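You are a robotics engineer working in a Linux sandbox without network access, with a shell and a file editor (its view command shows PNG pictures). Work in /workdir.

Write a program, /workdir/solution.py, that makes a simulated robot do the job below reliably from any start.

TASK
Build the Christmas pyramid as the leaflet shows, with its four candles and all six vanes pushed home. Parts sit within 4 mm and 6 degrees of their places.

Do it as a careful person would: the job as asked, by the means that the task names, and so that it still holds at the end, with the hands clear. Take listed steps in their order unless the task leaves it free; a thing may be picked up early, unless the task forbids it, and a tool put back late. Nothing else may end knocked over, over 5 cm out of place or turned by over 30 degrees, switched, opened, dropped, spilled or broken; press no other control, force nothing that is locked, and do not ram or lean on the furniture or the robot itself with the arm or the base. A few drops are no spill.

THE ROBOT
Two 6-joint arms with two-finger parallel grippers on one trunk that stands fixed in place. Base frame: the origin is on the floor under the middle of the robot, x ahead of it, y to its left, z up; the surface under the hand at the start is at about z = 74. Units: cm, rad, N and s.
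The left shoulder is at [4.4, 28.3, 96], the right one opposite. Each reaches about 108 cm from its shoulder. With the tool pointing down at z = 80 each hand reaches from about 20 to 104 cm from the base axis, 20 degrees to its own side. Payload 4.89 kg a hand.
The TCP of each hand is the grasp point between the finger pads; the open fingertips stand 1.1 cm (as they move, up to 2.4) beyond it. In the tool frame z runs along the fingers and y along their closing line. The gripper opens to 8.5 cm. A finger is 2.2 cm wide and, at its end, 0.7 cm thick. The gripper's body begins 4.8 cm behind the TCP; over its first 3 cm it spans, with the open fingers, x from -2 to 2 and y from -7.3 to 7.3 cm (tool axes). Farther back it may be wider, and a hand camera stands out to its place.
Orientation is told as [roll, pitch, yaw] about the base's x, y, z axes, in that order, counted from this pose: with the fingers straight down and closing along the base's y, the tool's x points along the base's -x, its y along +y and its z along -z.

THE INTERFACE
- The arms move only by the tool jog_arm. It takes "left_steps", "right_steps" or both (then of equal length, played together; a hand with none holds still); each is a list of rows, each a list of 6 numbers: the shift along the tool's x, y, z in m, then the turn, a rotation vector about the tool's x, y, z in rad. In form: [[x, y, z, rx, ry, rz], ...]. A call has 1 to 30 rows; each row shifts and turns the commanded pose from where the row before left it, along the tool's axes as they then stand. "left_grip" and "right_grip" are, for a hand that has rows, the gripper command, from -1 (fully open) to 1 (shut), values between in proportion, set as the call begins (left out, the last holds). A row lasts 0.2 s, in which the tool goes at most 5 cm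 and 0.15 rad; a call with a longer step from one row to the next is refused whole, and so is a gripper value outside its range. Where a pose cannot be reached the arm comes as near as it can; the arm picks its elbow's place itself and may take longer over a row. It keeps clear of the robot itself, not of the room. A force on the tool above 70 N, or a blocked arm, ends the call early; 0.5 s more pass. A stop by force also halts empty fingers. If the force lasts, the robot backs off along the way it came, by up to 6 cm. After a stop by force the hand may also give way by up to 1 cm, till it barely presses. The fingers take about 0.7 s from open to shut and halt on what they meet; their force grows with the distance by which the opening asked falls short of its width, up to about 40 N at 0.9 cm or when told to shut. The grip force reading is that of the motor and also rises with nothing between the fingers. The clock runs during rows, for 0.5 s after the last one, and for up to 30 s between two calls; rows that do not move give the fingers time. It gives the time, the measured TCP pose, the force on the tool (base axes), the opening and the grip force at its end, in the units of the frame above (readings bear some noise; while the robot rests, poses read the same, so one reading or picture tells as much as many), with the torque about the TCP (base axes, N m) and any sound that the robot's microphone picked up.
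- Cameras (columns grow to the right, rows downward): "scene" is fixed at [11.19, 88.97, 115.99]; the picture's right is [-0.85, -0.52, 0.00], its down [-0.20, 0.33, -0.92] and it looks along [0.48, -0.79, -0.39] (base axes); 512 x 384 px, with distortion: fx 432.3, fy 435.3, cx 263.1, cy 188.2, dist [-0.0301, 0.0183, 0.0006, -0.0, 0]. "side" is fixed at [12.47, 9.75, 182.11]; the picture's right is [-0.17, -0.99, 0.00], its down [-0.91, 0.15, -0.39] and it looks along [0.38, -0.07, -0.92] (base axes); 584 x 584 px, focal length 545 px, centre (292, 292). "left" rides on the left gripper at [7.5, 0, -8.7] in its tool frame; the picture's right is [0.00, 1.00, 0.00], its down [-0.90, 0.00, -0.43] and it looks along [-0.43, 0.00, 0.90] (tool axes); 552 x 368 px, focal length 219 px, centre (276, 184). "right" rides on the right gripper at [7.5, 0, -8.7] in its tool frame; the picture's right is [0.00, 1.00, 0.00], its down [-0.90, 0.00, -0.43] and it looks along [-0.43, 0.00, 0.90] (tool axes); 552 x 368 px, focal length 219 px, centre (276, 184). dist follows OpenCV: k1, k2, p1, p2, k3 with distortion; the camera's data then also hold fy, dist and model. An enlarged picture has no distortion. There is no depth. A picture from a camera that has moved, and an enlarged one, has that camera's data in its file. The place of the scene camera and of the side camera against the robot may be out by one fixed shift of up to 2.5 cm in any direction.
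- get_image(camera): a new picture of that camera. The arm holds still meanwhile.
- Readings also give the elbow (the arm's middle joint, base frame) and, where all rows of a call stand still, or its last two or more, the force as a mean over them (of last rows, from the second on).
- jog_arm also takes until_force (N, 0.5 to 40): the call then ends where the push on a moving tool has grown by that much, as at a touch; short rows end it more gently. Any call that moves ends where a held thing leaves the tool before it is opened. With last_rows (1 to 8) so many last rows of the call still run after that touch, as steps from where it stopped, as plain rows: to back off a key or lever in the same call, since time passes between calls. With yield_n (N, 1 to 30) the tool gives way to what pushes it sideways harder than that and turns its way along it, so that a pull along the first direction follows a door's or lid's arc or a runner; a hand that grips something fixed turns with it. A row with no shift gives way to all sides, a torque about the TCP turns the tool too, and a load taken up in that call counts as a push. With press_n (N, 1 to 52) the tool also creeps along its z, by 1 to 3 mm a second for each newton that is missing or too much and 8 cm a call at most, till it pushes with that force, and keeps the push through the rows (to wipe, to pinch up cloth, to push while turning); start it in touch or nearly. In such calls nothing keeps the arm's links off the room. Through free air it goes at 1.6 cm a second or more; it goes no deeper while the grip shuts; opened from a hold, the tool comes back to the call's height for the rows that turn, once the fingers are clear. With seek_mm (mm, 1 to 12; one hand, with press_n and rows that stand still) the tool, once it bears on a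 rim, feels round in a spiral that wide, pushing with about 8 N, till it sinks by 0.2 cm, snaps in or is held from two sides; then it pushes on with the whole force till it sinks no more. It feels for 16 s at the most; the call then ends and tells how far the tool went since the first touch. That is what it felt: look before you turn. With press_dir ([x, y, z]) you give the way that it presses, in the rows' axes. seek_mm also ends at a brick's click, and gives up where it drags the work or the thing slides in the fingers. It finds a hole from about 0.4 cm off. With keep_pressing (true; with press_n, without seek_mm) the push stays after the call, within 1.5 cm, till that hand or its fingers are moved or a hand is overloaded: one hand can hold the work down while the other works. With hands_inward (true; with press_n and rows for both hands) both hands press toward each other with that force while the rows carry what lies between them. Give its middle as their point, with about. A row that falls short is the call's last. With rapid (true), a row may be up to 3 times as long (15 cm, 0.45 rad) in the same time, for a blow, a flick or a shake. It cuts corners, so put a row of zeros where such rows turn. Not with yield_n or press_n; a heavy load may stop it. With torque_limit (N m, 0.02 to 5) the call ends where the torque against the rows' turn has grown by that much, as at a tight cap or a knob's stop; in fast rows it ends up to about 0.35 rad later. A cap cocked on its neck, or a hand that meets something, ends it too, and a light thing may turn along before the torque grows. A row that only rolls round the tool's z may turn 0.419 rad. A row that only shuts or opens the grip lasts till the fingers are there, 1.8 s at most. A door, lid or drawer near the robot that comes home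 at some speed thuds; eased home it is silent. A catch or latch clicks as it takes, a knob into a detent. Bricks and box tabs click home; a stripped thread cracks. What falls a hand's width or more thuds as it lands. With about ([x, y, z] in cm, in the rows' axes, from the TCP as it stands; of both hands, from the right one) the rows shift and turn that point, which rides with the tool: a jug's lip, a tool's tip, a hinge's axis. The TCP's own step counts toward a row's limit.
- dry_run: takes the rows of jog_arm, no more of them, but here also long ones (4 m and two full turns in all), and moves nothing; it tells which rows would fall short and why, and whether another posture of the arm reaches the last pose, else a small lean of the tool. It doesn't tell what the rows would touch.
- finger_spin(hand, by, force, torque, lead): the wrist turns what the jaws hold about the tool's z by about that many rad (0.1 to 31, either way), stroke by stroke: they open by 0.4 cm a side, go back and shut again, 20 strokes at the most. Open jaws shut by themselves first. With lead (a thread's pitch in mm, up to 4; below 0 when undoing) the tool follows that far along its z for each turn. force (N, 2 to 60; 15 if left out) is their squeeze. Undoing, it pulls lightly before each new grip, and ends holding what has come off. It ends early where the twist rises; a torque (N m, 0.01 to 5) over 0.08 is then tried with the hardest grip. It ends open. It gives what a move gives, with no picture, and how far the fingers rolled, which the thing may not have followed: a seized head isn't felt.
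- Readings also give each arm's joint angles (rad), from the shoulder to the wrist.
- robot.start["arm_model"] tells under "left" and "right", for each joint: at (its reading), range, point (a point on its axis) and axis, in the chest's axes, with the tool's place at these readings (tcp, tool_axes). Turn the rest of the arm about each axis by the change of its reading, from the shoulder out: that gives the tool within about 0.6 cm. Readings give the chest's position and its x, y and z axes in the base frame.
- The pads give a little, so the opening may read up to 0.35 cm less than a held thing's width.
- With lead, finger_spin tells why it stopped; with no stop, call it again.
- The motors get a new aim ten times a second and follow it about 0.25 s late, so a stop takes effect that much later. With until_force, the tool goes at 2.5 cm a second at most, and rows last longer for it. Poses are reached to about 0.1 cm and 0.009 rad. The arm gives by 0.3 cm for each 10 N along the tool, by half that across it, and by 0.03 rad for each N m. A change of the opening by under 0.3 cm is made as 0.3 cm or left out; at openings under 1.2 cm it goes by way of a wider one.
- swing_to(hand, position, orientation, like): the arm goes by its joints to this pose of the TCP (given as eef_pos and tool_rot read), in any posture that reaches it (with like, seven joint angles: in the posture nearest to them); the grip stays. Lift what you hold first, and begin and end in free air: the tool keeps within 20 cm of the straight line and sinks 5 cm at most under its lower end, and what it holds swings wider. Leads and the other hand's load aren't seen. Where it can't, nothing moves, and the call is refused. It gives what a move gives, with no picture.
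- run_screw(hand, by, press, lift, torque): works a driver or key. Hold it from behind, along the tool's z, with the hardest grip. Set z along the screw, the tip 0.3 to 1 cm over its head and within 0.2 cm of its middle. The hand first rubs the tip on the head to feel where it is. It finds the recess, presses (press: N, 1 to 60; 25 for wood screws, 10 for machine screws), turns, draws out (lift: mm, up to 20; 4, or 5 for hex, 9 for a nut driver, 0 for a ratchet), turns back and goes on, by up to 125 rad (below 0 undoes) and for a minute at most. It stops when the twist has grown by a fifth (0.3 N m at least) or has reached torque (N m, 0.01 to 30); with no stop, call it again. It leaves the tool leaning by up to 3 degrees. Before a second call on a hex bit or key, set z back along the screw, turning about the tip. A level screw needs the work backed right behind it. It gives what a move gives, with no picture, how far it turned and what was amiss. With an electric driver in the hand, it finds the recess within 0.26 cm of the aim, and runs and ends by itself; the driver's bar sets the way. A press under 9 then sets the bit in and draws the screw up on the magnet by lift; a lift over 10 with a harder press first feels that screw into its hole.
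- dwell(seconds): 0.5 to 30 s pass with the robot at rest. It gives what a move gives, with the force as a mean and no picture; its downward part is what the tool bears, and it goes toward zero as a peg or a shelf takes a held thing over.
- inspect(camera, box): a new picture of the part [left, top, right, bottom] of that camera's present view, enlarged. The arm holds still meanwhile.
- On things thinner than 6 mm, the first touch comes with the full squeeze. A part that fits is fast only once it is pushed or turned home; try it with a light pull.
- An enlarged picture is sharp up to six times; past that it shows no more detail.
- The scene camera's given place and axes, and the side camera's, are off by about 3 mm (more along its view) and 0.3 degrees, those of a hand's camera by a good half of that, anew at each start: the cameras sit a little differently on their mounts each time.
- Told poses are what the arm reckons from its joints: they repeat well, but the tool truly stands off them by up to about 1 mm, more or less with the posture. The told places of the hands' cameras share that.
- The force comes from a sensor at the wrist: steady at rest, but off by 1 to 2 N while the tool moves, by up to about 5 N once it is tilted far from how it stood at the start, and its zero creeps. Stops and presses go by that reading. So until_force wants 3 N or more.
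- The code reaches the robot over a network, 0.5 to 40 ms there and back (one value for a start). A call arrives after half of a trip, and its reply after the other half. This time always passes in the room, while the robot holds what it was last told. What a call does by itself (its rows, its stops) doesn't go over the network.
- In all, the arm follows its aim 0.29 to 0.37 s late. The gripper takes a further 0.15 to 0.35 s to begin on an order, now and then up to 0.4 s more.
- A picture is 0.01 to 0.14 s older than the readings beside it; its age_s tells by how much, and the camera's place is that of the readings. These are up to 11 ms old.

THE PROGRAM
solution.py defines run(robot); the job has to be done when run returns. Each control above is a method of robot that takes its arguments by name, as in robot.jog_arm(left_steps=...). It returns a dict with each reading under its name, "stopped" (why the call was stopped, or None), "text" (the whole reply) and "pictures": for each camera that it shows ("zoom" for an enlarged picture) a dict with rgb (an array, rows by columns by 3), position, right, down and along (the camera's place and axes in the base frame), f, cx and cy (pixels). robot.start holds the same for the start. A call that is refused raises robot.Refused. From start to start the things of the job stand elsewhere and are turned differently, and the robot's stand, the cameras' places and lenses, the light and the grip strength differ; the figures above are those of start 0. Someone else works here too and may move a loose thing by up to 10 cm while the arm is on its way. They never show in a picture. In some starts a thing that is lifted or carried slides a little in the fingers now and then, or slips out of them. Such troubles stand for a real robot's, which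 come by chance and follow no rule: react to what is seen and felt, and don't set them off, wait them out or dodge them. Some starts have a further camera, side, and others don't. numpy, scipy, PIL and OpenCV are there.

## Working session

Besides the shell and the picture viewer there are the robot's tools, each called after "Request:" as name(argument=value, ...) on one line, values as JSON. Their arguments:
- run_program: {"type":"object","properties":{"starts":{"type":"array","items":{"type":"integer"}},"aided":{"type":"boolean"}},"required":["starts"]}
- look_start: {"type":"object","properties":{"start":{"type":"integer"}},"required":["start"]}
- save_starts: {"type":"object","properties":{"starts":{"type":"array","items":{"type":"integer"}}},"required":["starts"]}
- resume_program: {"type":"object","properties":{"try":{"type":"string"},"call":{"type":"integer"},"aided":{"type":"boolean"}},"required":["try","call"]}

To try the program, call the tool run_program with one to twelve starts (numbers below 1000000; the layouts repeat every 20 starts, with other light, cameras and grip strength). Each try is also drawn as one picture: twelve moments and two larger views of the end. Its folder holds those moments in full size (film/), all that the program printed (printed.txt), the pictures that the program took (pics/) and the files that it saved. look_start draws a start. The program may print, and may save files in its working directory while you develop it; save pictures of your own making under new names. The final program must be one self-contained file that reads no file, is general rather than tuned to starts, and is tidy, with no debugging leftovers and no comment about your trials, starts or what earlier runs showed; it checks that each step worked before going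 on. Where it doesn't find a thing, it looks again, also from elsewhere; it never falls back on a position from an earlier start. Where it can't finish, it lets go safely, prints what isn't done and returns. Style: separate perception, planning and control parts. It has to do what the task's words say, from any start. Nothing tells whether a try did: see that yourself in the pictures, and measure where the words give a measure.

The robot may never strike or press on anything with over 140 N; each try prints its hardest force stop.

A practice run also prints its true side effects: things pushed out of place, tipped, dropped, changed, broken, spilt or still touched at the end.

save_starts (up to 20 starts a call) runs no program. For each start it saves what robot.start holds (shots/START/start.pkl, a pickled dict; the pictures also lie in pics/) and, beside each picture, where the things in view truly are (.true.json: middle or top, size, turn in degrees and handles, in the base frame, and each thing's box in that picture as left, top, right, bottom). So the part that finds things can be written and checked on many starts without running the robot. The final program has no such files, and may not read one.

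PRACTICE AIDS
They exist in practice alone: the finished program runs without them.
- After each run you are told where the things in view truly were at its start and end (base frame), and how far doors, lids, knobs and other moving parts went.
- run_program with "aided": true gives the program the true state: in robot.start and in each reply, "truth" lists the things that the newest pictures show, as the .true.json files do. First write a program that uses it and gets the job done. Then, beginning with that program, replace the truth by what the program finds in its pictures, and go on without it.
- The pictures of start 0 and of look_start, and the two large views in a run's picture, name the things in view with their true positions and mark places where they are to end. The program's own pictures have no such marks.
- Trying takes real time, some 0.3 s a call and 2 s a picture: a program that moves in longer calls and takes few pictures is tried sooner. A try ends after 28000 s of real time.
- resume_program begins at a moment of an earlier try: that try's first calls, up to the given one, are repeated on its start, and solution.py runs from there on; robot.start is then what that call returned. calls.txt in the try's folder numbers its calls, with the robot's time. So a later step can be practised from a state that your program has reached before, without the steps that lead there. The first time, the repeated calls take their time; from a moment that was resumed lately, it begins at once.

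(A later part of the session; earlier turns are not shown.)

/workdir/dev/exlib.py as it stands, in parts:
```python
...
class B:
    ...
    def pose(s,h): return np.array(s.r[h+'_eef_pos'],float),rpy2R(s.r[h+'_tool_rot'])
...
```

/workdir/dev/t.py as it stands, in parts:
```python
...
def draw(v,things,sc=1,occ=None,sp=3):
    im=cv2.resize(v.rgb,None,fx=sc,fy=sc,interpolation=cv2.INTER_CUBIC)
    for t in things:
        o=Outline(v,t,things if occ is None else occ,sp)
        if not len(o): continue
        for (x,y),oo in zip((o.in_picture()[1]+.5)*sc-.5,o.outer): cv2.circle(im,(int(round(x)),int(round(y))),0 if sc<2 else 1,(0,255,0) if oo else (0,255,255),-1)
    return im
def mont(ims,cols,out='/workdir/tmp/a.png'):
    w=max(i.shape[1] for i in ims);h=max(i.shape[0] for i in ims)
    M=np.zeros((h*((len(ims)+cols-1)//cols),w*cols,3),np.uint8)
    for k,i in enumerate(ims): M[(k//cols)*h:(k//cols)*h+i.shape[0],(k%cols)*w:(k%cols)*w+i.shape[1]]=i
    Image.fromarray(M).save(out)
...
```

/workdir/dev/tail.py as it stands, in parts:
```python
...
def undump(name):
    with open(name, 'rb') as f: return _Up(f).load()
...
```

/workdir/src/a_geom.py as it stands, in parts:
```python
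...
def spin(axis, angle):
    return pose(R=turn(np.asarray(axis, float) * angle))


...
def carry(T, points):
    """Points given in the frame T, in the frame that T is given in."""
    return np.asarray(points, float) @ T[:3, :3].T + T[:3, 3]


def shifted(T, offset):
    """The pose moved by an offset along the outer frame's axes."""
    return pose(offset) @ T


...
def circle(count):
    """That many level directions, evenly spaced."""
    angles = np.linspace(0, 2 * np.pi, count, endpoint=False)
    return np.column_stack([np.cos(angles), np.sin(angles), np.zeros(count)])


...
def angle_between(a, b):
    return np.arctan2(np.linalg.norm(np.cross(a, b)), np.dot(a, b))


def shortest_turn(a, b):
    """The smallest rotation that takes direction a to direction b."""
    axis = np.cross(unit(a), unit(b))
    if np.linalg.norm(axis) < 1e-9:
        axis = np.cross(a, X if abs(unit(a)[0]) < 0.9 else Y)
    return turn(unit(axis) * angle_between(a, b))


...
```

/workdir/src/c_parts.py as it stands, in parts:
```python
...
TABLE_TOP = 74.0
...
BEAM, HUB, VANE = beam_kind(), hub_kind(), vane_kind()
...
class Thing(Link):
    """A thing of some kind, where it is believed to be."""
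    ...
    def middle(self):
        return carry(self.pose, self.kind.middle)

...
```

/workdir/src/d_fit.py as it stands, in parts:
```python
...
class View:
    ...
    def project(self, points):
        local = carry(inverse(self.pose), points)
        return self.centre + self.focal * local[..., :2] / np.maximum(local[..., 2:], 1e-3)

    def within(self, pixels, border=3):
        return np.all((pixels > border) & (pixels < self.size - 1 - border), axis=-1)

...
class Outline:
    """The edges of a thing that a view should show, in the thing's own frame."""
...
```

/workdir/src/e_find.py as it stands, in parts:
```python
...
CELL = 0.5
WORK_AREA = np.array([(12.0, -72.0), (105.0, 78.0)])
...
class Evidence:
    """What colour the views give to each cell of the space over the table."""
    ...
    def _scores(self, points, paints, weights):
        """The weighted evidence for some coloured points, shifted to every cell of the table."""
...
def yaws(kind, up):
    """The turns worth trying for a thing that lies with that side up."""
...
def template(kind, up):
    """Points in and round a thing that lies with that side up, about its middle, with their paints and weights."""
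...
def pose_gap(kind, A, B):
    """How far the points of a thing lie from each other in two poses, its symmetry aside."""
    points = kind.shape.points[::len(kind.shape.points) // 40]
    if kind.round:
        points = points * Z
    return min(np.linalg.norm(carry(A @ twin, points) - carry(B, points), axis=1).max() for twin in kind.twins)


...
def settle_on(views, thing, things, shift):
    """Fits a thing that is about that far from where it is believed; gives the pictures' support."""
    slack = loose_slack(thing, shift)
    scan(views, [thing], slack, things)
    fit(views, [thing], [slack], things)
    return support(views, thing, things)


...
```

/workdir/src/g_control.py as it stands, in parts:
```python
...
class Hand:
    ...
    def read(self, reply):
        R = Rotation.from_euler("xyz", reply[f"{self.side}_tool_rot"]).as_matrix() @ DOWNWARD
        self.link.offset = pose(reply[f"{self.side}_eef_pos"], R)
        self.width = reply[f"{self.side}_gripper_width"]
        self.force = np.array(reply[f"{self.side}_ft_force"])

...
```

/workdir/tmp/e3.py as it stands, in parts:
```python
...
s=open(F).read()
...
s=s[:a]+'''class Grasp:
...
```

```bash
cd /workdir && cat dev/full.py dev/tail.py dev/exp.py dev/t.py tmp/hub.py; ls runs/040_start373 | head -80; cat dev/sum.sh
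```

```text
def wrap_(owner, name, after=None, before=None):
    f = getattr(owner, name) if owner else globals()[name]
    def g(*a, **k):
        c = before(*a, **k) if before else None
        r = f(*a, **k)
        if after: after(r, c, *a, **k)
        return r
    setattr(owner, name, g) if owner else globals().__setitem__(name, g)
def r2(x): return round(float(x), 2)
def D(T): return f'{T[:3,3].round(2)} {np.degrees(turn_vector(T[:3,:3])).round(1)}'
def _rec(r, c, b, views):
    log('stock', len(views), 'complete' if r else 'INCOMPLETE', ' '.join(f'{t.kind.name}:{t.middle.round(1)}/{r2(support(views, t, b.things))}' for t in b.things if t.parent is None))
    snap('survey', views, b.things, b.things); dump(f"k{DEV['calls']:04d}.pkl", (views, b.things))
wrap_(Workshop, 'recognise', _rec)
def _ch(r, c, b, parts, seat, *a):
    if r and a: log('CHOOSE', a, round(r[2].opening, 1), seat.kind.name, r[0].side, r[1].middle.round(1), 'grasp', P(r[2].tool), 'cpu', r2(time.process_time() - c))
wrap_(None, 'choose', _ch, lambda *a: time.process_time())
def _bf(r, c, views, t, things, slacks):
    if len(slacks) > 1:
        log('  fit', t.kind.name, len(views), r2(r), D(inverse(c) @ t.offset))
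        if r < .7 or len(views) > 1: snap('fit_' + t.kind.name, views, [t], things)
        if r < .7: dump(f"f{DEV['calls']:04d}.pkl", (views, things, t, c))
wrap_(None, 'best_fit', _bf, lambda views, t, *a: t.offset)
def _ms(r, c, views, seat, base, things, part):
    log('  meas', part.kind.name, 'sup', r2(r[0]), r2(r[1]), 'seat', D(inverse(c[0]) @ seat.pose), 'part', D(inverse(c[1]) @ part.offset), 'SEATED' if part.parent is seat else '')
    snap('meas_' + part.kind.name, views, [part] + ([h.part for h in seat.hosts] or [base]), things); dump(f"s{DEV['calls']:04d}.pkl", (views, things, seat, part, c))
wrap_(None, 'measure_seat', _ms, lambda views, seat, base, things, part: (seat.pose, part.offset))
def _sl(r, c, b, hand, goal, *a, **k):
    if DEV.get('ins') and b.held(hand):
        seat, tr = DEV['ins']; o = (b.held(hand).pose[:3, 3] - seat.pose[:3, 3]) @ seat.outward
        e = (inverse(seat.pose) @ b.held(hand).pose)[:3, 3]; e = e[1:] if seat.kind is VANE else e[:2]
        tr.append(f' {o:.2f}' + (f'({e[0]:.2f},{e[1]:.2f})' if len(tr) in (1, 3) else '') + ('!' if r else ''))
wrap_(Room, 'slide', _sl)
def _sf(r, c, b, hand):
    if DEV.get('ins'):
        seat, tr = DEV['ins']; f = hand.force @ seat.outward; DEV.setdefault('f0', f); tr.append(f":{f - DEV['f0']:.1f}")
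    if DEV.get('do'): DEV['do'][1].append(round(float((DEV['do'][0] - hand.force)[2]), 1))
wrap_(Room, 'steady_force', _sf)
def _fi(r, c, b, hand, way, force, *a, **k):
    if DEV.get('do'): return DEV['do'][1].append(('sink', r2((hand.pose - c)[:3, 3] @ way), r2((hand.force - DEV['do'][0]) @ -way)))
    log('  [seek]', ((hand.pose - c)[:3, 3]).round(2), [l for l in DEV['last']['text'].split('\n') if ':' not in l[:26] or 'stop' in l][:3], DEV['last'].get('stopped'))
wrap_(Room, 'press', _fi, lambda b, hand, *a, **k: hand.pose)
def _in0(b, hand, seat, *a): DEV['ins'] = (seat, []); DEV.pop('f0', 0)
def _in1(r, c, b, hand, seat, twin, nudge):
    log('  insert', seat.kind.name, 'OK' if r else 'CAUGHT', nudge, ''.join(DEV.pop('ins')[1][1:]))
wrap_(Builder, 'insert', _in1, _in0)
def _do0(b, hand, way, unl): DEV['do'] = (unl, [])
def _do1(r, c, b, hand, way, unl): (lambda l: l and log('  drawn', l))(DEV.pop('do')[1])
wrap_(Builder, 'draw_out', _do1, _do0)
wrap_(Workshop, 'look_closer', lambda r, c, b, t: log('  closer', t.kind.name, t.middle.round(1), len(r)))
wrap_(None, 'best_drag', lambda r, c, b, p: log('DRAG', p.kind.name, p.middle.round(1), r and (r[0].side, P(r[1]), r[2].round(1))))
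wrap_(Builder, 'lay_down', None, lambda *a: log('LAY DOWN'))
_fill = Builder.fill
def _dfill(b, seat):
    checkpoint(b, f"{DEV['calls']:04d}")
    try: _fill(b, seat)
    except Trouble as t:
        DEV.pop('ins', 0); log('TROUBLE', t, DEV.pop('do', ('', ''))[1], DEV.get('nw') if 'way' in str(t) or 'place' in str(t) else ''); raise
Builder.fill = _dfill
def checkpoint(b, tag): dump(f'ck_{tag}.pkl', (b, DEV['calls']))
_run = run
@guarded
def run(robot):
    DEV['robot'] = robot
    if 'RESUME' in globals():
        b = restore(robot, RESUME); Builder.get_ready = lambda s: None; B = Builder; globals()['Builder'] = lambda r: b
        _Pk.persistent_id = (lambda f: lambda s, o: ('cls', 'Builder') if o is B else f(s, o))(_Pk.persistent_id)
    _run(robot); log('END', 'cpu', r2(time.process_time()), 'real', r2(time.time() - DEV['t0']))
def _hr(r, c, views, seat, things):
    if DEV.get('ins'): DEV['ins'][1].append(f' <{r:.2f}>')
wrap_(None, 'hub_retreat', _hr)


# ---------------------------------------------------------------- development only
import pickle, time, os, warnings
warnings.filterwarnings('ignore', message='Gimbal')
from PIL import Image
np.set_printoptions(precision=3, suppress=True, linewidth=170)
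DEV = dict(calls=0, n=0, t0=time.time(), sim=0)
_call = Room.call
def _dcall(self, control, **a):
    r = _call(self, control, **a); DEV['calls'] += 1; DEV['sim'] = r.get('time', DEV['sim']); DEV['last'] = r
    if r.get('stopped') and 'as much as was asked' not in r['stopped']: log('  [stop]', r['stopped'][:200])
    t = r.get('text', '')
    for line in t.split('\n'):
        if 'sound' in line.lower() or 'heard' in line.lower(): log('  [snd]', line[:200])
    return r
Room.call = _dcall
_play = Room.play
def _dplay(self, paths, *a, **k):
    r = _play(self, paths, *a, **k)
    for h, p in paths.items():
        if not r and apart(p[-1], h.pose)[0] > .5 and 'press_n' not in k and np.linalg.norm(h.force) < 6: log('  [short]', h.side, P(inverse(p[-1]) @ h.pose), DEV['last']['text'].replace('\n', ' | ')[:900])
    return r
Room.play = _dplay
def log(*a):
    with open('log.txt', 'a') as f: print(f"[{DEV['calls']} {DEV['sim']:.0f}s]", *a, file=f)
def eul(T): return np.degrees(Rotation.from_matrix(T[:3, :3]).as_euler('xyz'))
def P(T): return f'{T[:3,3]} {eul(T).round(1)}'
def overlay(v, things, occ):
    im = v.rgb.copy()
    for t in things:
        o = Outline(v, t, occ, 4)
        if len(o):
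            for (x, y), oo in zip(o.in_picture()[1], o.outer): cv2.circle(im, (int(round(x)), int(round(y))), 0, (0, 255, 0) if oo else (0, 255, 255), -1)
    return im
def snap(tag, views, things, occ):
    DEV['n'] += 1
    ims = [overlay(v, things, occ) for v in views]
    if len(ims) > 2: ims = [np.vstack(ims[k:k + 2]) if len(ims[k:k + 2]) == 2 else np.vstack([ims[k], 0 * ims[k]]) for k in range(0, len(ims), 2)]
    Image.fromarray(np.hstack(ims)).save(f"o{DEV['calls']:04d}_{tag}.jpg", quality=90)
KINDS = {k.name: k for k in (BASE, TURNTABLE, PILLAR, CANDLE, BEAM, HUB, VANE, CANDLE_RACK, VANE_RACK, LEAFLET)}
class _Pk(pickle.Pickler):
    def persistent_id(s, o):
        if isinstance(o, Kind) and o.name in KINDS: return ('kind', o.name)
        if isinstance(o, type) and globals().get(o.__name__) is o and o.__module__ == Kind.__module__: return ('cls', o.__name__)
        if o is DEV.get('robot', _Pk): return ('robot', '')
class _Up(pickle.Unpickler):
    def persistent_load(s, p): return KINDS[p[1]] if p[0] == 'kind' else globals()[p[1]] if p[0] == 'cls' else DEV.get('robot')
def _vstate(v): return {k: x for k, x in v.__dict__.items() if k not in ('edge_distance', 'lab', 'chances')}
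def _vset(v, d):
    v.__dict__.update(d); v.chances = None
    v.lab = cv2.GaussianBlur(cv2.cvtColor(v.rgb.astype(np.float32) / 255, cv2.COLOR_RGB2Lab), (0, 0), 0.8)
View.__getstate__ = _vstate; View.__setstate__ = _vset
Evidence.__getstate__ = lambda e: {k: e.__dict__[k] for k in ('inland', 'size')}
def dump(name, o):
    with open(name, 'wb') as f: _Pk(f).dump(o)
def undump(name):
    with open(name, 'rb') as f: return _Up(f).load()
def checkpoint(b, tag):
    dump(f'ck_{tag}.pkl', (b, DEV['calls'])); log('checkpoint', tag)
def restore(robot, path):
    DEV['robot'] = robot
    b, DEV['calls'] = undump(path)
    b.attempts=collections.Counter(); b.clues=[]
    for h in b.hands:
        h.read(robot.start)
        if not hasattr(h,'aim'): h.aim=h.pose
    return b
def probe(b, hand, way, total, step=.15, limit=25):
    A = hand.aim; f0 = hand.force.copy(); p0 = hand.pose[:3, 3].copy(); out = []
    for k in range(int(total / step)):
        b.play({hand: [shifted(A, way * step * (k + 1))]}); hand.aim = shifted(A, way * step * (k + 1))
        f = hand.force - f0; d = hand.pose[:3, 3] - p0
        out.append(f'{d@way:.2f}:{-f@way:.1f}/{np.linalg.norm(f-(f@way)*way):.1f}')
        if np.linalg.norm(f) > limit: break
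    log('probe', ' '.join(out)); return A
_try = Room.try_travel
def _dtry(self, hand, goal, *a, **k):
    r = _try(self, hand, goal, *a, **k)
    if not r: DEV['noway'] = DEV.get('noway', 0) + 1; DEV['nw'] = (hand.side, P(hand.pose), '->', P(goal))
    return r
Room.try_travel = _dtry
_route = route
def route(*a):
    t = time.process_time(); r = _route(*a); t = time.process_time() - t
    if t > 2: log('  [slow route]', round(t, 1), r and len(r))
    return r
def guarded(f):
    import traceback
    def run(robot):
        try: f(robot)
        except Exception as e:
            print('EXC', repr(e)); log('EXC', repr(e), [(x.name, x.lineno) for x in traceback.extract_tb(e.__traceback__)][1:])
    return run
_sees = View.sees
View.sees = lambda v, p, t: _sees(v, p, t) & (p[:, 2] > TABLE_TOP)
@guarded
def run(robot):
    b = restore(robot, '/workdir/runs/040_start373/ck_0294.pkl')
    hand = b.hands[1]
    for h in b.hands: h.aim = h.pose
    hub = b.loose(HUB)[0]
    def tell():
        r = b.call('get_image', camera='right')
        t = [x for x in r['truth'] if 'hub' in x['name']][0]
        log(t); return np.array(t['centre'])
    b.slide(hand, shifted(hand.pose, (0, -6, 3)))
    c = tell()
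    b.slide(hand, pose((c[0] + 1.5, c[1] - 2, 83.5), hand.pose[:3, :3]))
    def meas():
        c = tell(); t = DEV['sim']
        v = b.look(hand, c[None], 5.0); best = (-1,)
        for a in range(0, 360, 45):
            hub.offset = pose(c, turn(level(deg(a)) * deg(19))) @ pose(-HUB.middle)
            s = settle_on([v], hub, [], 0.3)
            if s > best[0]: best = (s, hub.offset)
        hub.offset = best[1]; log('fit', best[0], hub.middle, hub.pose[:3, 2]); snap('hub', [v], [hub], [])
        return carry(hub.pose, 4.5 * Z)
    k = meas()
    R = hand.pose[:3, :3]
    b.grip(hand, 5)
    k = meas() + np.array([0.3, -0.4, 0]) * 4
    b.slide(hand, pose(k + 4 * Z, R)); b.slide(hand, pose(k + 1.8 * Z, R), 0.8)
    f0 = hand.force.copy()
    b.grip(hand, 0); log('width', hand.width, hand.force - f0); tell()
    for i in range(10):
        s = b.slide(hand, shifted(hand.aim, 0.5 * Z), 0.3)
        log('up', hand.pose[:3, 3], hand.force - f0, hand.width, s); tell()
    snap('end', [b.look(hand, hand.pose[None, :3, 3], 6)], [], [])
import glob,pickle,json,time,sys,os
for _f in sorted(glob.glob('/workdir/src/[a-z]_*.py')): exec(compile(open(_f).read(),_f,'exec'))
from PIL import Image
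np.set_printoptions(precision=3,suppress=True,linewidth=170)
def draw(v,things,sc=1,occ=None,sp=3):
    im=cv2.resize(v.rgb,None,fx=sc,fy=sc,interpolation=cv2.INTER_CUBIC)
    for t in things:
        o=Outline(v,t,things if occ is None else occ,sp)
        if not len(o): continue
        for (x,y),oo in zip((o.in_picture()[1]+.5)*sc-.5,o.outer): cv2.circle(im,(int(round(x)),int(round(y))),0 if sc<2 else 1,(0,255,0) if oo else (0,255,255),-1)
    return im
def mont(ims,cols,out='/workdir/tmp/a.png'):
    w=max(i.shape[1] for i in ims);h=max(i.shape[0] for i in ims)
    M=np.zeros((h*((len(ims)+cols-1)//cols),w*cols,3),np.uint8)
    for k,i in enumerate(ims): M[(k//cols)*h:(k//cols)*h+i.shape[0],(k%cols)*w:(k%cols)*w+i.shape[1]]=i
    Image.fromarray(M).save(out)
def oldviews(run,*ids):
    out=[];mounts={}
    for i in ids:
        d=pickle.load(open(glob.glob(f'/workdir/runs/{run}*/v{i:03d}_*.pkl')[0],'rb'))
        T=pose(*d['pose']); R=np.c_[d['right'],d['down'],d['along']]; u,_,vt=np.linalg.svd(R)
        m=mounts.setdefault(d['hand'],Link(inverse(T)@pose(d['position'],u@vt)))
        v=View(d,T,m,[Thing(gripper_kind(round(d['width'],1)),T)]); v.d=d; out.append(v)
    return out
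KN={'pyramid base':BASE,'pyramid turntable':TURNTABLE,'turned pillar':PILLAR,'thin candle':CANDLE,'cross beam':BEAM,'rotor hub':HUB,'rotor vane':VANE}
def truth(s):
    th={}
    for f in glob.glob(f'/workdir/shots/{s%20}/pics/*.true.json'):
        for t in json.load(open(f))['things']: th[(t['name'],tuple(t['centre']))]=t
    return [t for t in th.values() if t['name'] in KN]
def eul(T): return np.degrees(Rotation.from_matrix(T[:3,:3]).as_euler('xyz'))
exec(compile(open('/workdir/dev/tail.py').read(),'tail','exec'))
exec(open('/workdir/dev/t.py').read())
views,things=undump('runs/040_start373/k0349.pkl')
b=np.array(Image.open('runs/040_start373/o0310_survey.jpg'))
tiles=[b[r*368:(r+1)*368,c*552:(c+1)*552] for c in range(b.shape[1]//552) for r in range(2)]
import copy
def re(v,im):
    w=copy.copy(v); w.__dict__.pop('edge_distance',0); w.__setstate__({**w.__getstate__(),'rgb':im.copy()}); return w
old=[re(v,t) for v,t in zip(views,tiles)]
fv,ft,fp,c=undump('runs/040_start373/f0298.pkl')
ims=[]
for name,vs in (('545a',old[2:3]),('545b',old[3:4]),('550',old[6:7]),('545+550',old[2:4]+old[6:7]),('all8',old),('all8+clue',old+fv[1:]),('635a',views[2:3]),('639',views[6:7]),('635+639',views)):
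    tried=[Thing(HUB,T) for T in Evidence(vs,things).candidates(HUB,8)]
    pre=[t.middle.round(1) for t in tried]
    sc=[settle_on(vs,t,things,0.6) for t in tried]
    k=int(np.argmax(sc)); t=tried[k]
    print(name,round(sc[k],2),t.middle.round(1),'tilt',round(np.degrees(angle_between(t.pose[:3,2],Z))),'first cand',pre[0],np.round(sc,2))
    v=vs[-1] if len(vs)<4 else vs[6]
    p=np.clip(v.project(t.middle),60,v.size-60).astype(int)
    ims.append(draw(v,[t],3,things)[3*p[1]-180:3*p[1]+180,3*p[0]-180:3*p[0]+180])
mont(ims,5)
calls.txt
ck_0028.pkl
ck_0059.pkl
ck_0091.pkl
ck_0122.pkl
ck_0147.pkl
ck_0182.pkl
ck_0217.pkl
ck_0253.pkl
ck_0294.pkl
ck_0337.pkl
ck_0376.pkl
ck_0418.pkl
ck_0457.pkl
ck_0499.pkl
ck_0538.pkl
ck_0577.pkl
ck_0616.pkl
ck_0661.pkl
ck_0676.pkl
ck_0697.pkl
f0102.pkl
f0298.pkl
f0679.pkl
f0700.pkl
film.png
k0022.pkl
k0349.pkl
k0388.pkl
k0430.pkl
k0469.pkl
k0511.pkl
k0550.pkl
k0589.pkl
k0628.pkl
k0673.pkl
k0691.pkl
log.txt
o0022_survey.jpg
o0028_survey.jpg
o0032_fit_turntable.jpg
o0043_meas_turntable.jpg
o0059_meas_turntable.jpg
o0063_fit_pillar.jpg
o0075_meas_pillar.jpg
o0091_meas_pillar.jpg
o0095_fit_pillar.jpg
o0102_fit_pillar.jpg
o0106_meas_pillar.jpg
o0122_meas_pillar.jpg
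o0126_fit_candle.jpg
o0137_meas_candle.jpg
o0147_meas_candle.jpg
o0151_fit_candle.jpg
o0162_meas_candle.jpg
o0182_meas_candle.jpg
o0186_fit_candle.jpg
o0197_meas_candle.jpg
o0217_meas_candle.jpg
o0222_fit_candle.jpg
o0233_meas_candle.jpg
o0253_meas_candle.jpg
o0257_fit_beam.jpg
o0269_meas_beam.jpg
o0294_meas_beam.jpg
o0298_fit_hub.jpg
o0310_survey.jpg
o0313_survey.jpg
o0325_survey.jpg
o0337_survey.jpg
o0349_survey.jpg
o0352_survey.jpg
o0364_survey.jpg
o0376_survey.jpg
o0388_survey.jpg
o0394_survey.jpg
o0406_survey.jpg
o0418_survey.jpg
o0430_survey.jpg
o0433_survey.jpg
#!/bin/bash
# short summary of a run's logs
cd /workdir; for d in runs/$1_*; do echo "== $d: $(grep -c 'insert.*OK' $d/log.txt) ok, $(grep -c CAUGHT $d/log.txt) caught; $(tail -1 $d/log.txt | cut -c1-200)"; grep -h "TROUBLE\|\[stop\|short\|closer\|seek\|LAY\|slow\|snd" $d/log.txt | cut -c1-${2:-150} | head -${3:-14}; done
```

```bash
cd /workdir && sed -n '/ck_0294/,$p' runs/040_start373/log.txt | head -40; grep -n "" runs/040_start373/log.txt | sed -n '60,130p' | cut -c1-220; sed -n '285,320p' runs/040_start373/calls.txt | cut -c1-200
```

```text
60:[233 427s]   meas candle sup 0.73 0.99 seat [-0.04 -0.02  0.06] [-0.2  0.  -0.1] part [ 0.03 -0.   -0.07] [-0.1 -0.4 -0. ] 
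61:[249 452s]   insert candle OK [0. 0. 0.]  1.74(0.03,-0.02):0.0 0.86(0.04,-0.00):-0.1 0.48:-0.2 0.48 0.08:1.3 0.08:4.3 0.08:6.2 0.08:10.4
62:[251 457s]   [short] left [ 0.009 -0.032  0.569] [0. 0. 0.] time: 456.6 | left_eef_pos: [74.21, 13.58, 86.75] | left_tool_rot: [0.009, 0.011, -1.471] | left_ft_force: [0.2, 0.1, -0.8] | left_mean force: [0.17, 0.19, -
63:[253 457s]   meas candle sup 0.78 0.99 seat [0.05 0.01 0.08] [-0.2  0.  -0. ] part [0.03 0.05 0.12] [ 0.9 -0.4  6.1] SEATED
64:[253 457s] CHOOSE (0, True) 4.6 beam left [51.7 32.3 74.7] grasp [0.  0.  2.4] [180.   0. 180.] cpu 0.13
65:[255 460s]   fit beam 1 0.99 [-0.06 -0.01 -0.03] [-1.8  0.1 -0.1]
66:[257 462s]   fit beam 2 0.99 [ 0.   -0.02 -0.03] [-0.2 -0.3  0.1]
67:[265 479s]   fit beam 1 0.92 [-0.05  0.    0.  ] [ 0.   0.3 -0.1]
68:[265 479s]   fit base 1 0.92 [-0.02  0.    0.05] [-0.   0.   0.2]
69:[269 488s]   meas beam sup 0.83 0.97 seat [-0.05  0.    0.04] [-0.1  0.  -0.1] part [ 0.01 -0.    0.01] [-0.4 -0.   0. ] 
70:[289 524s]   insert beam OK [0. 0. 0.]  5.39(-0.06,-0.03):0.0 4.49(-0.07,-0.03):0.1 4.08:-0.0 3.42:0.2 2.29:0.1 1.20:0.2 0.42 0.07:0.2 0.01:1.7 0.01:5.1
71:[294 530s]   meas beam sup 0.81 1.0 seat [-0.01  0.06  0.05] [-0.1 -0.  -0.1] part [ 0.   -0.02  0.02] [ 0.2  0.1 -0. ] SEATED
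72:[294 530s] CHOOSE (0, True) 3.3 hub right [ 51.1 -30.7  76.7] grasp [0.  0.  5.9] [180.   0. 180.] cpu 0.11
73:[296 536s]   fit hub 1 0.9 [ 0.02  0.1  -0.06] [0.5 0.6 9.8]
74:[298 538s]   fit hub 2 0.28 [-0.    0.   -0.07] [0.  0.  0.1]
75:[298 538s] TROUBLE the hub is not where it was  
76:[310 550s] stock 9 INCOMPLETE base:[69.1  6.4 75.7]/0.6 candle rack:[67.5 36.2 75. ]/0.69 vane rack:[ 62.1 -20.1  75.9]/0.62 leaflet:[97.1  4.  87.2]/0.59 vane:[ 59.2 -26.   78. ]/0.84 vane:[ 66.4 -26.1  77.9]/0.79 va
77:[313 563s]   closer vane [ 73.4 -14.3  78.2] 1
78:[313 563s] stock 10 INCOMPLETE base:[69.1  6.4 75.7]/0.59 candle rack:[67.5 36.2 75. ]/0.69 vane rack:[ 62.1 -20.1  75.9]/0.62 leaflet:[97.2  4.2 87.4]/0.71 vane:[ 59.2 -26.   78.1]/0.84 vane:[ 66.4 -26.1  77.9]/0.8 v
79:[325 582s] stock 18 INCOMPLETE base:[69.1  6.4 75.7]/0.6 candle rack:[67.5 36.2 75. ]/0.71 vane rack:[ 62.1 -20.1  75.9]/0.61 leaflet:[96.9  4.2 87.5]/0.6 vane:[ 59.3 -26.   77.9]/0.81 vane:[ 66.5 -26.1  77.8]/0.8 van
80:[337 609s] stock 26 INCOMPLETE base:[69.   6.4 75.7]/0.61 candle rack:[67.4 36.1 75. ]/0.72 vane rack:[ 62.1 -20.1  75.9]/0.62 leaflet:[96.9  4.2 87.5]/0.59 vane:[ 59.3 -26.   77.8]/0.84 vane:[ 66.5 -26.1  77.8]/0.8 v
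81:[337 609s] TROUBLE there is no hub that a hand can get at  
82:[349 639s] stock 8 INCOMPLETE base:[69.1  6.4 75.7]/0.59 candle rack:[67.6 36.2 75. ]/0.75 vane rack:[ 62.1 -20.1  75.8]/0.56 leaflet:[96.9  4.1 87.4]/0.6 vane:[ 59.3 -26.   77.9]/0.84 vane:[ 66.5 -26.1  77.8]/0.8 van
83:[352 653s]   closer vane [ 73.4 -14.3  78.1] 1
84:[352 653s] stock 9 INCOMPLETE base:[69.1  6.4 75.7]/0.59 candle rack:[67.6 36.2 75. ]/0.75 vane rack:[ 62.1 -20.1  75.8]/0.63 leaflet:[97.1  4.1 87.4]/0.75 vane:[ 59.2 -26.   77.9]/0.84 vane:[ 66.5 -26.1  77.8]/0.8 va
85:[364 671s] stock 17 INCOMPLETE base:[69.1  6.4 75.7]/0.62 candle rack:[67.5 36.2 75. ]/0.79 vane rack:[ 62.1 -20.1  75.8]/0.65 leaflet:[96.8  4.1 87.5]/0.61 vane:[ 59.3 -26.   77.9]/0.8 vane:[ 66.5 -26.1  77.8]/0.78 v
86:[376 697s] stock 25 INCOMPLETE base:[69.1  6.4 75.7]/0.62 candle rack:[67.5 36.1 75. ]/0.76 vane rack:[ 62.1 -20.1  75.8]/0.63 leaflet:[96.8  4.1 87.5]/0.57 vane:[ 59.3 -26.   77.9]/0.84 vane:[ 66.5 -26.1  77.8]/0.81 
87:[376 697s] TROUBLE there is no hub that a hand can get at  
88:[388 726s] stock 8 complete base:[69.1  6.4 75.7]/0.63 candle rack:[67.5 36.2 75. ]/0.78 vane rack:[ 62.1 -20.1  75.8]/0.6 leaflet:[96.8  4.1 87.5]/0.64 vane:[ 59.3 -26.   77.9]/0.83 vane:[ 66.5 -26.1  77.8]/0.78 vane
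89:[391 739s]   closer vane [ 73.5 -14.2  78.1] 1
90:[394 744s]   closer hub [ 52.3 -50.1  76.7] 1
91:[394 744s] stock 10 INCOMPLETE base:[69.1  6.4 75.7]/0.63 candle rack:[67.5 36.2 75. ]/0.76 vane rack:[ 62.1 -20.1  75.8]/0.62 leaflet:[96.9  4.1 87.4]/0.68 vane:[ 59.3 -26.   77.9]/0.82 vane:[ 66.6 -26.1  77.8]/0.78 
92:[406 763s] stock 18 INCOMPLETE base:[69.1  6.4 75.7]/0.63 candle rack:[67.5 36.2 75. ]/0.8 vane rack:[ 62.1 -20.1  75.8]/0.59 leaflet:[96.7  4.1 87.5]/0.63 vane:[ 59.3 -26.   77.9]/0.84 vane:[ 66.5 -26.   77.8]/0.79 v
93:[418 790s] stock 26 INCOMPLETE base:[69.   6.4 75.7]/0.64 candle rack:[67.4 36.1 75. ]/0.75 vane rack:[ 62.1 -20.1  75.8]/0.62 leaflet:[96.7  4.1 87.5]/0.64 vane:[ 59.3 -26.   77.9]/0.87 vane:[ 66.5 -26.   77.8]/0.8 v
94:[418 790s] TROUBLE there is no hub that a hand can get at  
95:[430 819s] stock 8 INCOMPLETE base:[69.1  6.4 75.7]/0.58 candle rack:[67.6 36.2 75. ]/0.7 vane rack:[ 62.  -20.1  75.9]/0.6 leaflet:[97.   4.1 87.4]/0.62 vane:[ 59.2 -26.   78. ]/0.85 vane:[ 66.4 -26.1  77.9]/0.77 van
96:[433 832s]   closer vane [ 73.4 -14.2  78.1] 1
97:[433 832s] stock 9 INCOMPLETE base:[69.1  6.4 75.7]/0.58 candle rack:[67.6 36.2 75. ]/0.71 vane rack:[ 62.  -20.1  75.9]/0.64 leaflet:[97.2  4.2 87.4]/0.75 vane:[ 59.2 -26.   78.1]/0.85 vane:[ 66.4 -26.1  77.9]/0.78 v
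98:[445 850s] stock 17 INCOMPLETE base:[69.2  6.4 75.7]/0.6 candle rack:[67.5 36.2 75. ]/0.74 vane rack:[ 62.  -20.1  75.9]/0.61 leaflet:[97.   4.2 87.5]/0.63 vane:[ 59.3 -26.   77.9]/0.8 vane:[ 66.5 -26.1  77.9]/0.73 va
99:[457 876s] stock 25 INCOMPLETE base:[69.   6.4 75.7]/0.59 candle rack:[67.4 36.2 75. ]/0.71 vane rack:[ 62.1 -20.1  75.9]/0.61 leaflet:[96.7  4.  87.6]/0.56 vane:[ 59.3 -26.   77.9]/0.83 vane:[ 66.6 -26.1  77.8]/0.79 
100:[457 876s] TROUBLE there is no hub that a hand can get at  
101:[469 905s] stock 8 complete base:[69.1  6.4 75.7]/0.58 candle rack:[67.6 36.2 75. ]/0.75 vane rack:[ 62.  -20.1  75.8]/0.56 leaflet:[96.7  4.  87.5]/0.58 vane:[ 59.2 -26.   78. ]/0.81 vane:[ 66.5 -26.1  77.8]/0.78 va
102:[472 918s]   closer vane [ 73.3 -14.2  78.2] 1
103:[475 922s]   closer hub [ 50.2 -50.2  76.4] 1
104:[475 922s] stock 10 INCOMPLETE base:[69.1  6.4 75.7]/0.59 candle rack:[67.6 36.2 75. ]/0.75 vane rack:[ 62.  -20.1  75.9]/0.62 leaflet:[97.1  4.1 87.4]/0.75 vane:[ 59.2 -26.   78. ]/0.82 vane:[ 66.4 -26.   77.9]/0.77
105:[487 942s] stock 18 INCOMPLETE base:[69.1  6.4 75.7]/0.58 candle rack:[67.5 36.2 75. ]/0.8 vane rack:[ 62.  -20.1  75.9]/0.6 leaflet:[96.7  4.1 87.6]/0.59 vane:[ 59.3 -26.   77.9]/0.79 vane:[ 66.5 -26.   77.8]/0.79 v
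106:[499 968s] stock 26 INCOMPLETE base:[69.1  6.4 75.7]/0.62 candle rack:[67.5 36.1 75. ]/0.78 vane rack:[ 62.  -20.1  75.9]/0.62 leaflet:[96.7  4.  87.6]/0.59 vane:[ 59.3 -26.   77.9]/0.87 vane:[ 66.5 -26.1  77.8]/0.8 
107:[499 968s] TROUBLE there is no hub that a hand can get at  
108:[511 996s] stock 8 INCOMPLETE base:[69.1  6.4 75.7]/0.61 candle rack:[67.6 36.2 75. ]/0.74 vane rack:[ 62.  -20.1  75.8]/0.57 leaflet:[96.8  4.  87.5]/0.57 vane:[ 59.2 -26.1  78. ]/0.83 vane:[ 66.5 -26.1  77.8]/0.79 
109:[514 1008s]   closer vane [ 73.3 -14.3  78.2] 1
110:[514 1008s] stock 9 INCOMPLETE base:[69.1  6.4 75.7]/0.61 candle rack:[67.6 36.2 75. ]/0.75 vane rack:[ 62.  -20.1  75.9]/0.66 leaflet:[97.1  4.1 87.4]/0.76 vane:[ 59.2 -26.1  78.1]/0.83 vane:[ 66.5 -26.1  77.8]/0.79
111:[526 1026s] stock 17 INCOMPLETE base:[69.1  6.4 75.7]/0.62 candle rack:[67.5 36.2 75. ]/0.8 vane rack:[ 62.1 -20.1  75.9]/0.62 leaflet:[96.7  4.1 87.6]/0.63 vane:[ 59.3 -26.   77.9]/0.75 vane:[ 66.6 -26.1  77.8]/0.77
112:[538 1049s] stock 25 INCOMPLETE base:[69.   6.4 75.7]/0.61 candle rack:[67.4 36.1 75. ]/0.74 vane rack:[ 62.  -20.1  75.9]/0.6 leaflet:[96.6  4.1 87.6]/0.58 vane:[ 59.3 -26.   78. ]/0.79 vane:[ 66.5 -26.   77.9]/0.77
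113:[538 1049s] TROUBLE there is no hub that a hand can get at  
114:[550 1080s] stock 8 INCOMPLETE base:[69.1  6.4 75.7]/0.59 candle rack:[67.6 36.2 75. ]/0.72 vane rack:[ 62.  -20.1  75.9]/0.57 leaflet:[96.7  4.  87.5]/0.57 vane:[ 59.2 -26.1  78. ]/0.84 vane:[ 66.4 -26.1  77.9]/0.79
115:[553 1093s]   closer vane [ 73.3 -14.2  78.2] 1
116:[553 1093s] stock 9 INCOMPLETE base:[69.1  6.4 75.7]/0.58 candle rack:[67.6 36.2 75. ]/0.7 vane rack:[ 62.  -20.1  75.9]/0.63 leaflet:[97.1  4.1 87.4]/0.76 vane:[ 59.2 -26.1  78. ]/0.84 vane:[ 66.4 -26.1  77.9]/0.8 v
117:[565 1111s] stock 17 INCOMPLETE base:[69.2  6.4 75.7]/0.61 candle rack:[67.5 36.1 75. ]/0.73 vane rack:[ 62.  -20.1  75.9]/0.59 leaflet:[96.7  4.  87.6]/0.59 vane:[ 59.3 -26.   77.9]/0.74 vane:[ 66.5 -26.1  77.8]/0.7
118:[577 1137s] stock 25 INCOMPLETE base:[69.1  6.4 75.7]/0.6 candle rack:[67.5 36.1 75. ]/0.71 vane rack:[ 62.  -20.1  75.9]/0.61 leaflet:[96.6  4.  87.6]/0.61 vane:[ 59.3 -26.1  77.9]/0.81 vane:[ 66.6 -26.1  77.7]/0.77
119:[577 1137s] TROUBLE there is no hub that a hand can get at  
120:[589 1168s] stock 8 INCOMPLETE base:[69.1  6.4 75.7]/0.59 candle rack:[67.6 36.2 75. ]/0.7 vane rack:[ 62.  -20.1  75.9]/0.57 leaflet:[96.8  4.  87.5]/0.55 vane:[ 59.2 -26.1  78. ]/0.83 vane:[ 66.5 -26.1  77.7]/0.79 
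121:[592 1181s]   closer vane [ 73.4 -14.3  78.2] 1
122:[592 1181s] stock 9 INCOMPLETE base:[69.1  6.4 75.7]/0.59 candle rack:[67.6 36.2 75. ]/0.73 vane rack:[ 62.1 -20.1  75.9]/0.62 leaflet:[97.   4.  87.5]/0.64 vane:[ 59.2 -26.1  78. ]/0.83 vane:[ 66.5 -26.1  77.7]/0.8 
123:[604 1200s] stock 17 INCOMPLETE base:[69.2  6.4 75.7]/0.63 candle rack:[67.5 36.2 75. ]/0.74 vane rack:[ 62.1 -20.1  75.9]/0.62 leaflet:[96.7  3.9 87.6]/0.58 vane:[ 59.3 -26.   77.9]/0.82 vane:[ 66.5 -26.1  77.8]/0.7
124:[616 1227s] stock 25 INCOMPLETE base:[69.1  6.4 75.7]/0.59 candle rack:[67.5 36.1 75. ]/0.7 vane rack:[ 62.1 -20.1  75.9]/0.58 leaflet:[96.6  3.9 87.6]/0.55 vane:[ 59.3 -26.   77.9]/0.86 vane:[ 66.5 -26.1  77.8]/0.79
125:[616 1227s] TROUBLE there is no hub that a hand can get at  
126:[628 1257s] stock 8 INCOMPLETE base:[69.1  6.4 75.7]/0.6 candle rack:[67.5 36.2 75. ]/0.73 vane rack:[ 62.1 -20.1  75.8]/0.59 leaflet:[96.5  3.9 87.6]/0.65 vane:[ 59.2 -26.1  78. ]/0.84 vane:[ 66.5 -26.1  77.8]/0.81 
127:[631 1270s]   closer vane [ 73.3 -14.3  78.2] 1
128:[631 1270s] stock 9 INCOMPLETE base:[69.1  6.4 75.7]/0.58 candle rack:[67.5 36.2 75. ]/0.75 vane rack:[ 62.  -20.1  75.9]/0.58 leaflet:[96.5  4.  87.7]/0.62 vane:[ 59.2 -26.1  78. ]/0.84 vane:[ 66.4 -26.1  78. ]/0.78
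129:[643 1289s] stock 17 INCOMPLETE base:[69.1  6.5 75.7]/0.59 candle rack:[67.5 36.2 75. ]/0.78 vane rack:[ 62.  -20.1  75.9]/0.59 leaflet:[96.5  4.  87.6]/0.62 vane:[ 59.3 -26.   77.9]/0.78 vane:[ 66.4 -26.1  78. ]/0.7
130:[646 1309s]   closer vane [ 59.3 -14.1  78. ] 1
285 518.7 s dwell
286 520.3 s jog_arm
287 521.4 s dwell
288 522.9 s jog_arm
289 524.1 s dwell
290 525.8 s jog_arm
291 528.0 s jog_arm
292 529.9 s jog_arm
293 530.0 s inspect
294 530.0 s inspect
295 535.6 s jog_arm
296 535.6 s inspect
297 537.5 s jog_arm
298 537.5 s inspect
299 541.9 s jog_arm
300 541.9 s inspect
301 542.0 s inspect
302 544.8 s jog_arm
303 544.8 s inspect
304 544.8 s inspect
305 547.2 s jog_arm
306 547.2 s inspect
307 547.3 s inspect
308 549.7 s jog_arm
309 549.7 s inspect
310 549.7 s inspect
311 560.3 s jog_arm
312 560.4 s inspect
313 563.2 s jog_arm
314 573.4 s jog_arm
315 573.4 s inspect
316 573.5 s inspect
317 575.8 s jog_arm
318 575.8 s inspect
319 575.8 s inspect
320 579.0 s jog_arm
```

```bash
cd /workdir && mkdir -p bak && cp -r src bak/src_040 && cat dev/sub.py && cat > tmp/hub2.py <<'E'
exec(open('/workdir/dev/t.py').read())
_h=Thing.hides
def hides(s,eye,points):
    r=_h(s,eye,points)
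    if s.kind is HUB and s.middle[2]<TABLE_TOP+1.3: r|=points[:,2]<TABLE_TOP
    return r
Thing.hides=hides
def cands(ev,kind,count,floors,rests):
    found=[]
    for up in rests:
        points, paints, weights, lowest = template(kind, up)
        for yaw, floor in itertools.product(yaws(kind, up), floors):
            T = pose((0, 0, floor - lowest)) @ spin(Z, yaw)
            p=carry(T, points); k=p[:,2]>-0.3
            score = ev._scores(p[k], paints[k], weights[k])
            for _ in range(min(count, 5)):
                _, best, _, cell = cv2.minMaxLoc(score)
                place = (*(WORK_AREA[0] + CELL * np.array(cell)), TABLE_TOP)
                found.append((best, shifted(T, place) @ pose(R=shortest_turn(up, Z)) @ pose(-kind.middle)))
                cv2.circle(score, cell, int(3 / CELL), 0, -1)
    chosen=[]
    for best, T in sorted(found, key=lambda item: -item[0]):
        if best > 0.1 and len(chosen) < count:
            if all(pose_gap(kind, T, o) > max(1.1, 0.15 * kind.radius) for _,o in chosen): chosen.append((best,T))
    return chosen
ims=[]
for f in sorted(glob.glob('runs/040_start373/k0*.pkl'))[1:]:
    views,things=undump(f); things=[t for t in things if t.kind is not HUB]
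    views=views[:8]
    ev=Evidence(views,things); t0=time.time()
    c=cands(ev,HUB,8,[-2.3],HUB.rests[:2])
    tried=[Thing(HUB,T) for _,T in c]; pre=[t.middle.round(1) for t in tried]
    sc=[settle_on(views,t,things,0.6) for t in tried]
    if not sc: print(f,'none'); continue
    k=int(np.argmax(sc)); t=tried[k]
    print(f[-9:],len(views),round(sc[k],2),t.middle.round(1),'tilt',round(np.degrees(angle_between(t.pose[:3,2],Z))),'cand',pre[k],np.round([b for b,_ in c],2),np.round(sc,2),round(time.time()-t0,1))
    for v in views:
        p=v.project(t.middle)
        if v.within(p,5) and len(Outline(v,t,things,3)):
            p=np.clip(p,40,v.size-40).astype(int)
            ims.append(draw(v,[t],3,things)[3*p[1]-120:3*p[1]+120,3*p[0]-120:3*p[0]+120])
mont(ims[:24],6)
E
python tmp/hub2.py
```

```text
def sub(p,a,b):
    p='/workdir/'+p
    s=open(p).read(); assert s.count(a)==1,(p,a,s.count(a)); open(p,'w').write(s.replace(a,b))
k0349.pkl 8 0.83 [ 53.6 -50.2  74.4] tilt 19 cand [ 53.5 -50.   74.6] [0.45 0.44 0.44 0.44 0.42 0.41 0.4  0.4 ] [0.83 0.83 0.7  0.7  0.72 0.78 0.79 0.71] 1.0
k0388.pkl 8 0.81 [ 52.5 -50.2  74.4] tilt 19 cand [ 52.5 -50.   74.6] [0.44 0.44 0.42 0.42 0.42 0.4  0.39 0.39] [0.81 0.78 0.81 0.79 0.76 0.81 0.81 0.76] 1.0
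k0430.pkl 8 0.78 [ 51.7 -50.1  74.5] tilt 19 cand [ 51.5 -50.   74.6] [0.45 0.44 0.44 0.43 0.41 0.41 0.4  0.38] [0.78 0.69 0.72 0.72 0.71 0.75 0.71 0.77] 1.0
k0469.pkl 8 0.8 [ 50.8 -50.2  74.4] tilt 20 cand [ 51.  -50.   74.6] [0.43 0.41 0.4  0.39 0.39 0.39 0.39 0.36] [0.71 0.72 0.75 0.71 0.8  0.73 0.79 0.78] 1.0
k0511.pkl 8 0.86 [ 49.8 -50.2  74.5] tilt 20 cand [ 49.5 -50.   74.6] [0.45 0.43 0.43 0.42 0.42 0.41 0.4  0.38] [0.78 0.86 0.85 0.83 0.86 0.59 0.82 0.85] 1.0
k0550.pkl 8 0.88 [ 49.  -50.2  74.5] tilt 20 cand [ 48.5 -50.   74.6] [0.46 0.44 0.44 0.43 0.43 0.41 0.41 0.4 ] [0.84 0.81 0.8  0.63 0.84 0.88 0.79 0.83] 1.0
k0589.pkl 8 0.89 [ 48.2 -50.2  74.4] tilt 20 cand [ 48.  -50.   74.6] [0.44 0.43 0.43 0.42 0.42 0.41 0.39 0.39] [0.72 0.83 0.89 0.76 0.88 0.73 0.8  0.85] 1.0
k0628.pkl 8 0.75 [ 46.6 -49.9  74.6] tilt 19 cand [ 46.  -50.   74.6] [0.43 0.43 0.42 0.41 0.4  0.4  0.38 0.38] [0.73 0.73 0.71 0.7  0.71 0.67 0.74 0.75] 1.0
k0673.pkl 8 0.62 [61.5  5.7 74.5] tilt 22 cand [61.5  5.5 74.6] [0.26 0.25 0.25 0.25 0.25 0.25 0.24 0.24] [0.56 0.15 0.38 0.49 0.36 0.39 0.62 0.46] 1.1
k0691.pkl 8 0.78 [61.4  5.7 74.5] tilt 23 cand [61.5  6.  74.6] [0.27 0.26 0.25 0.25 0.25 0.25 0.25 0.25] [0.7  0.18 0.38 0.43 0.41 0.27 0.52 0.78] 1.1
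```

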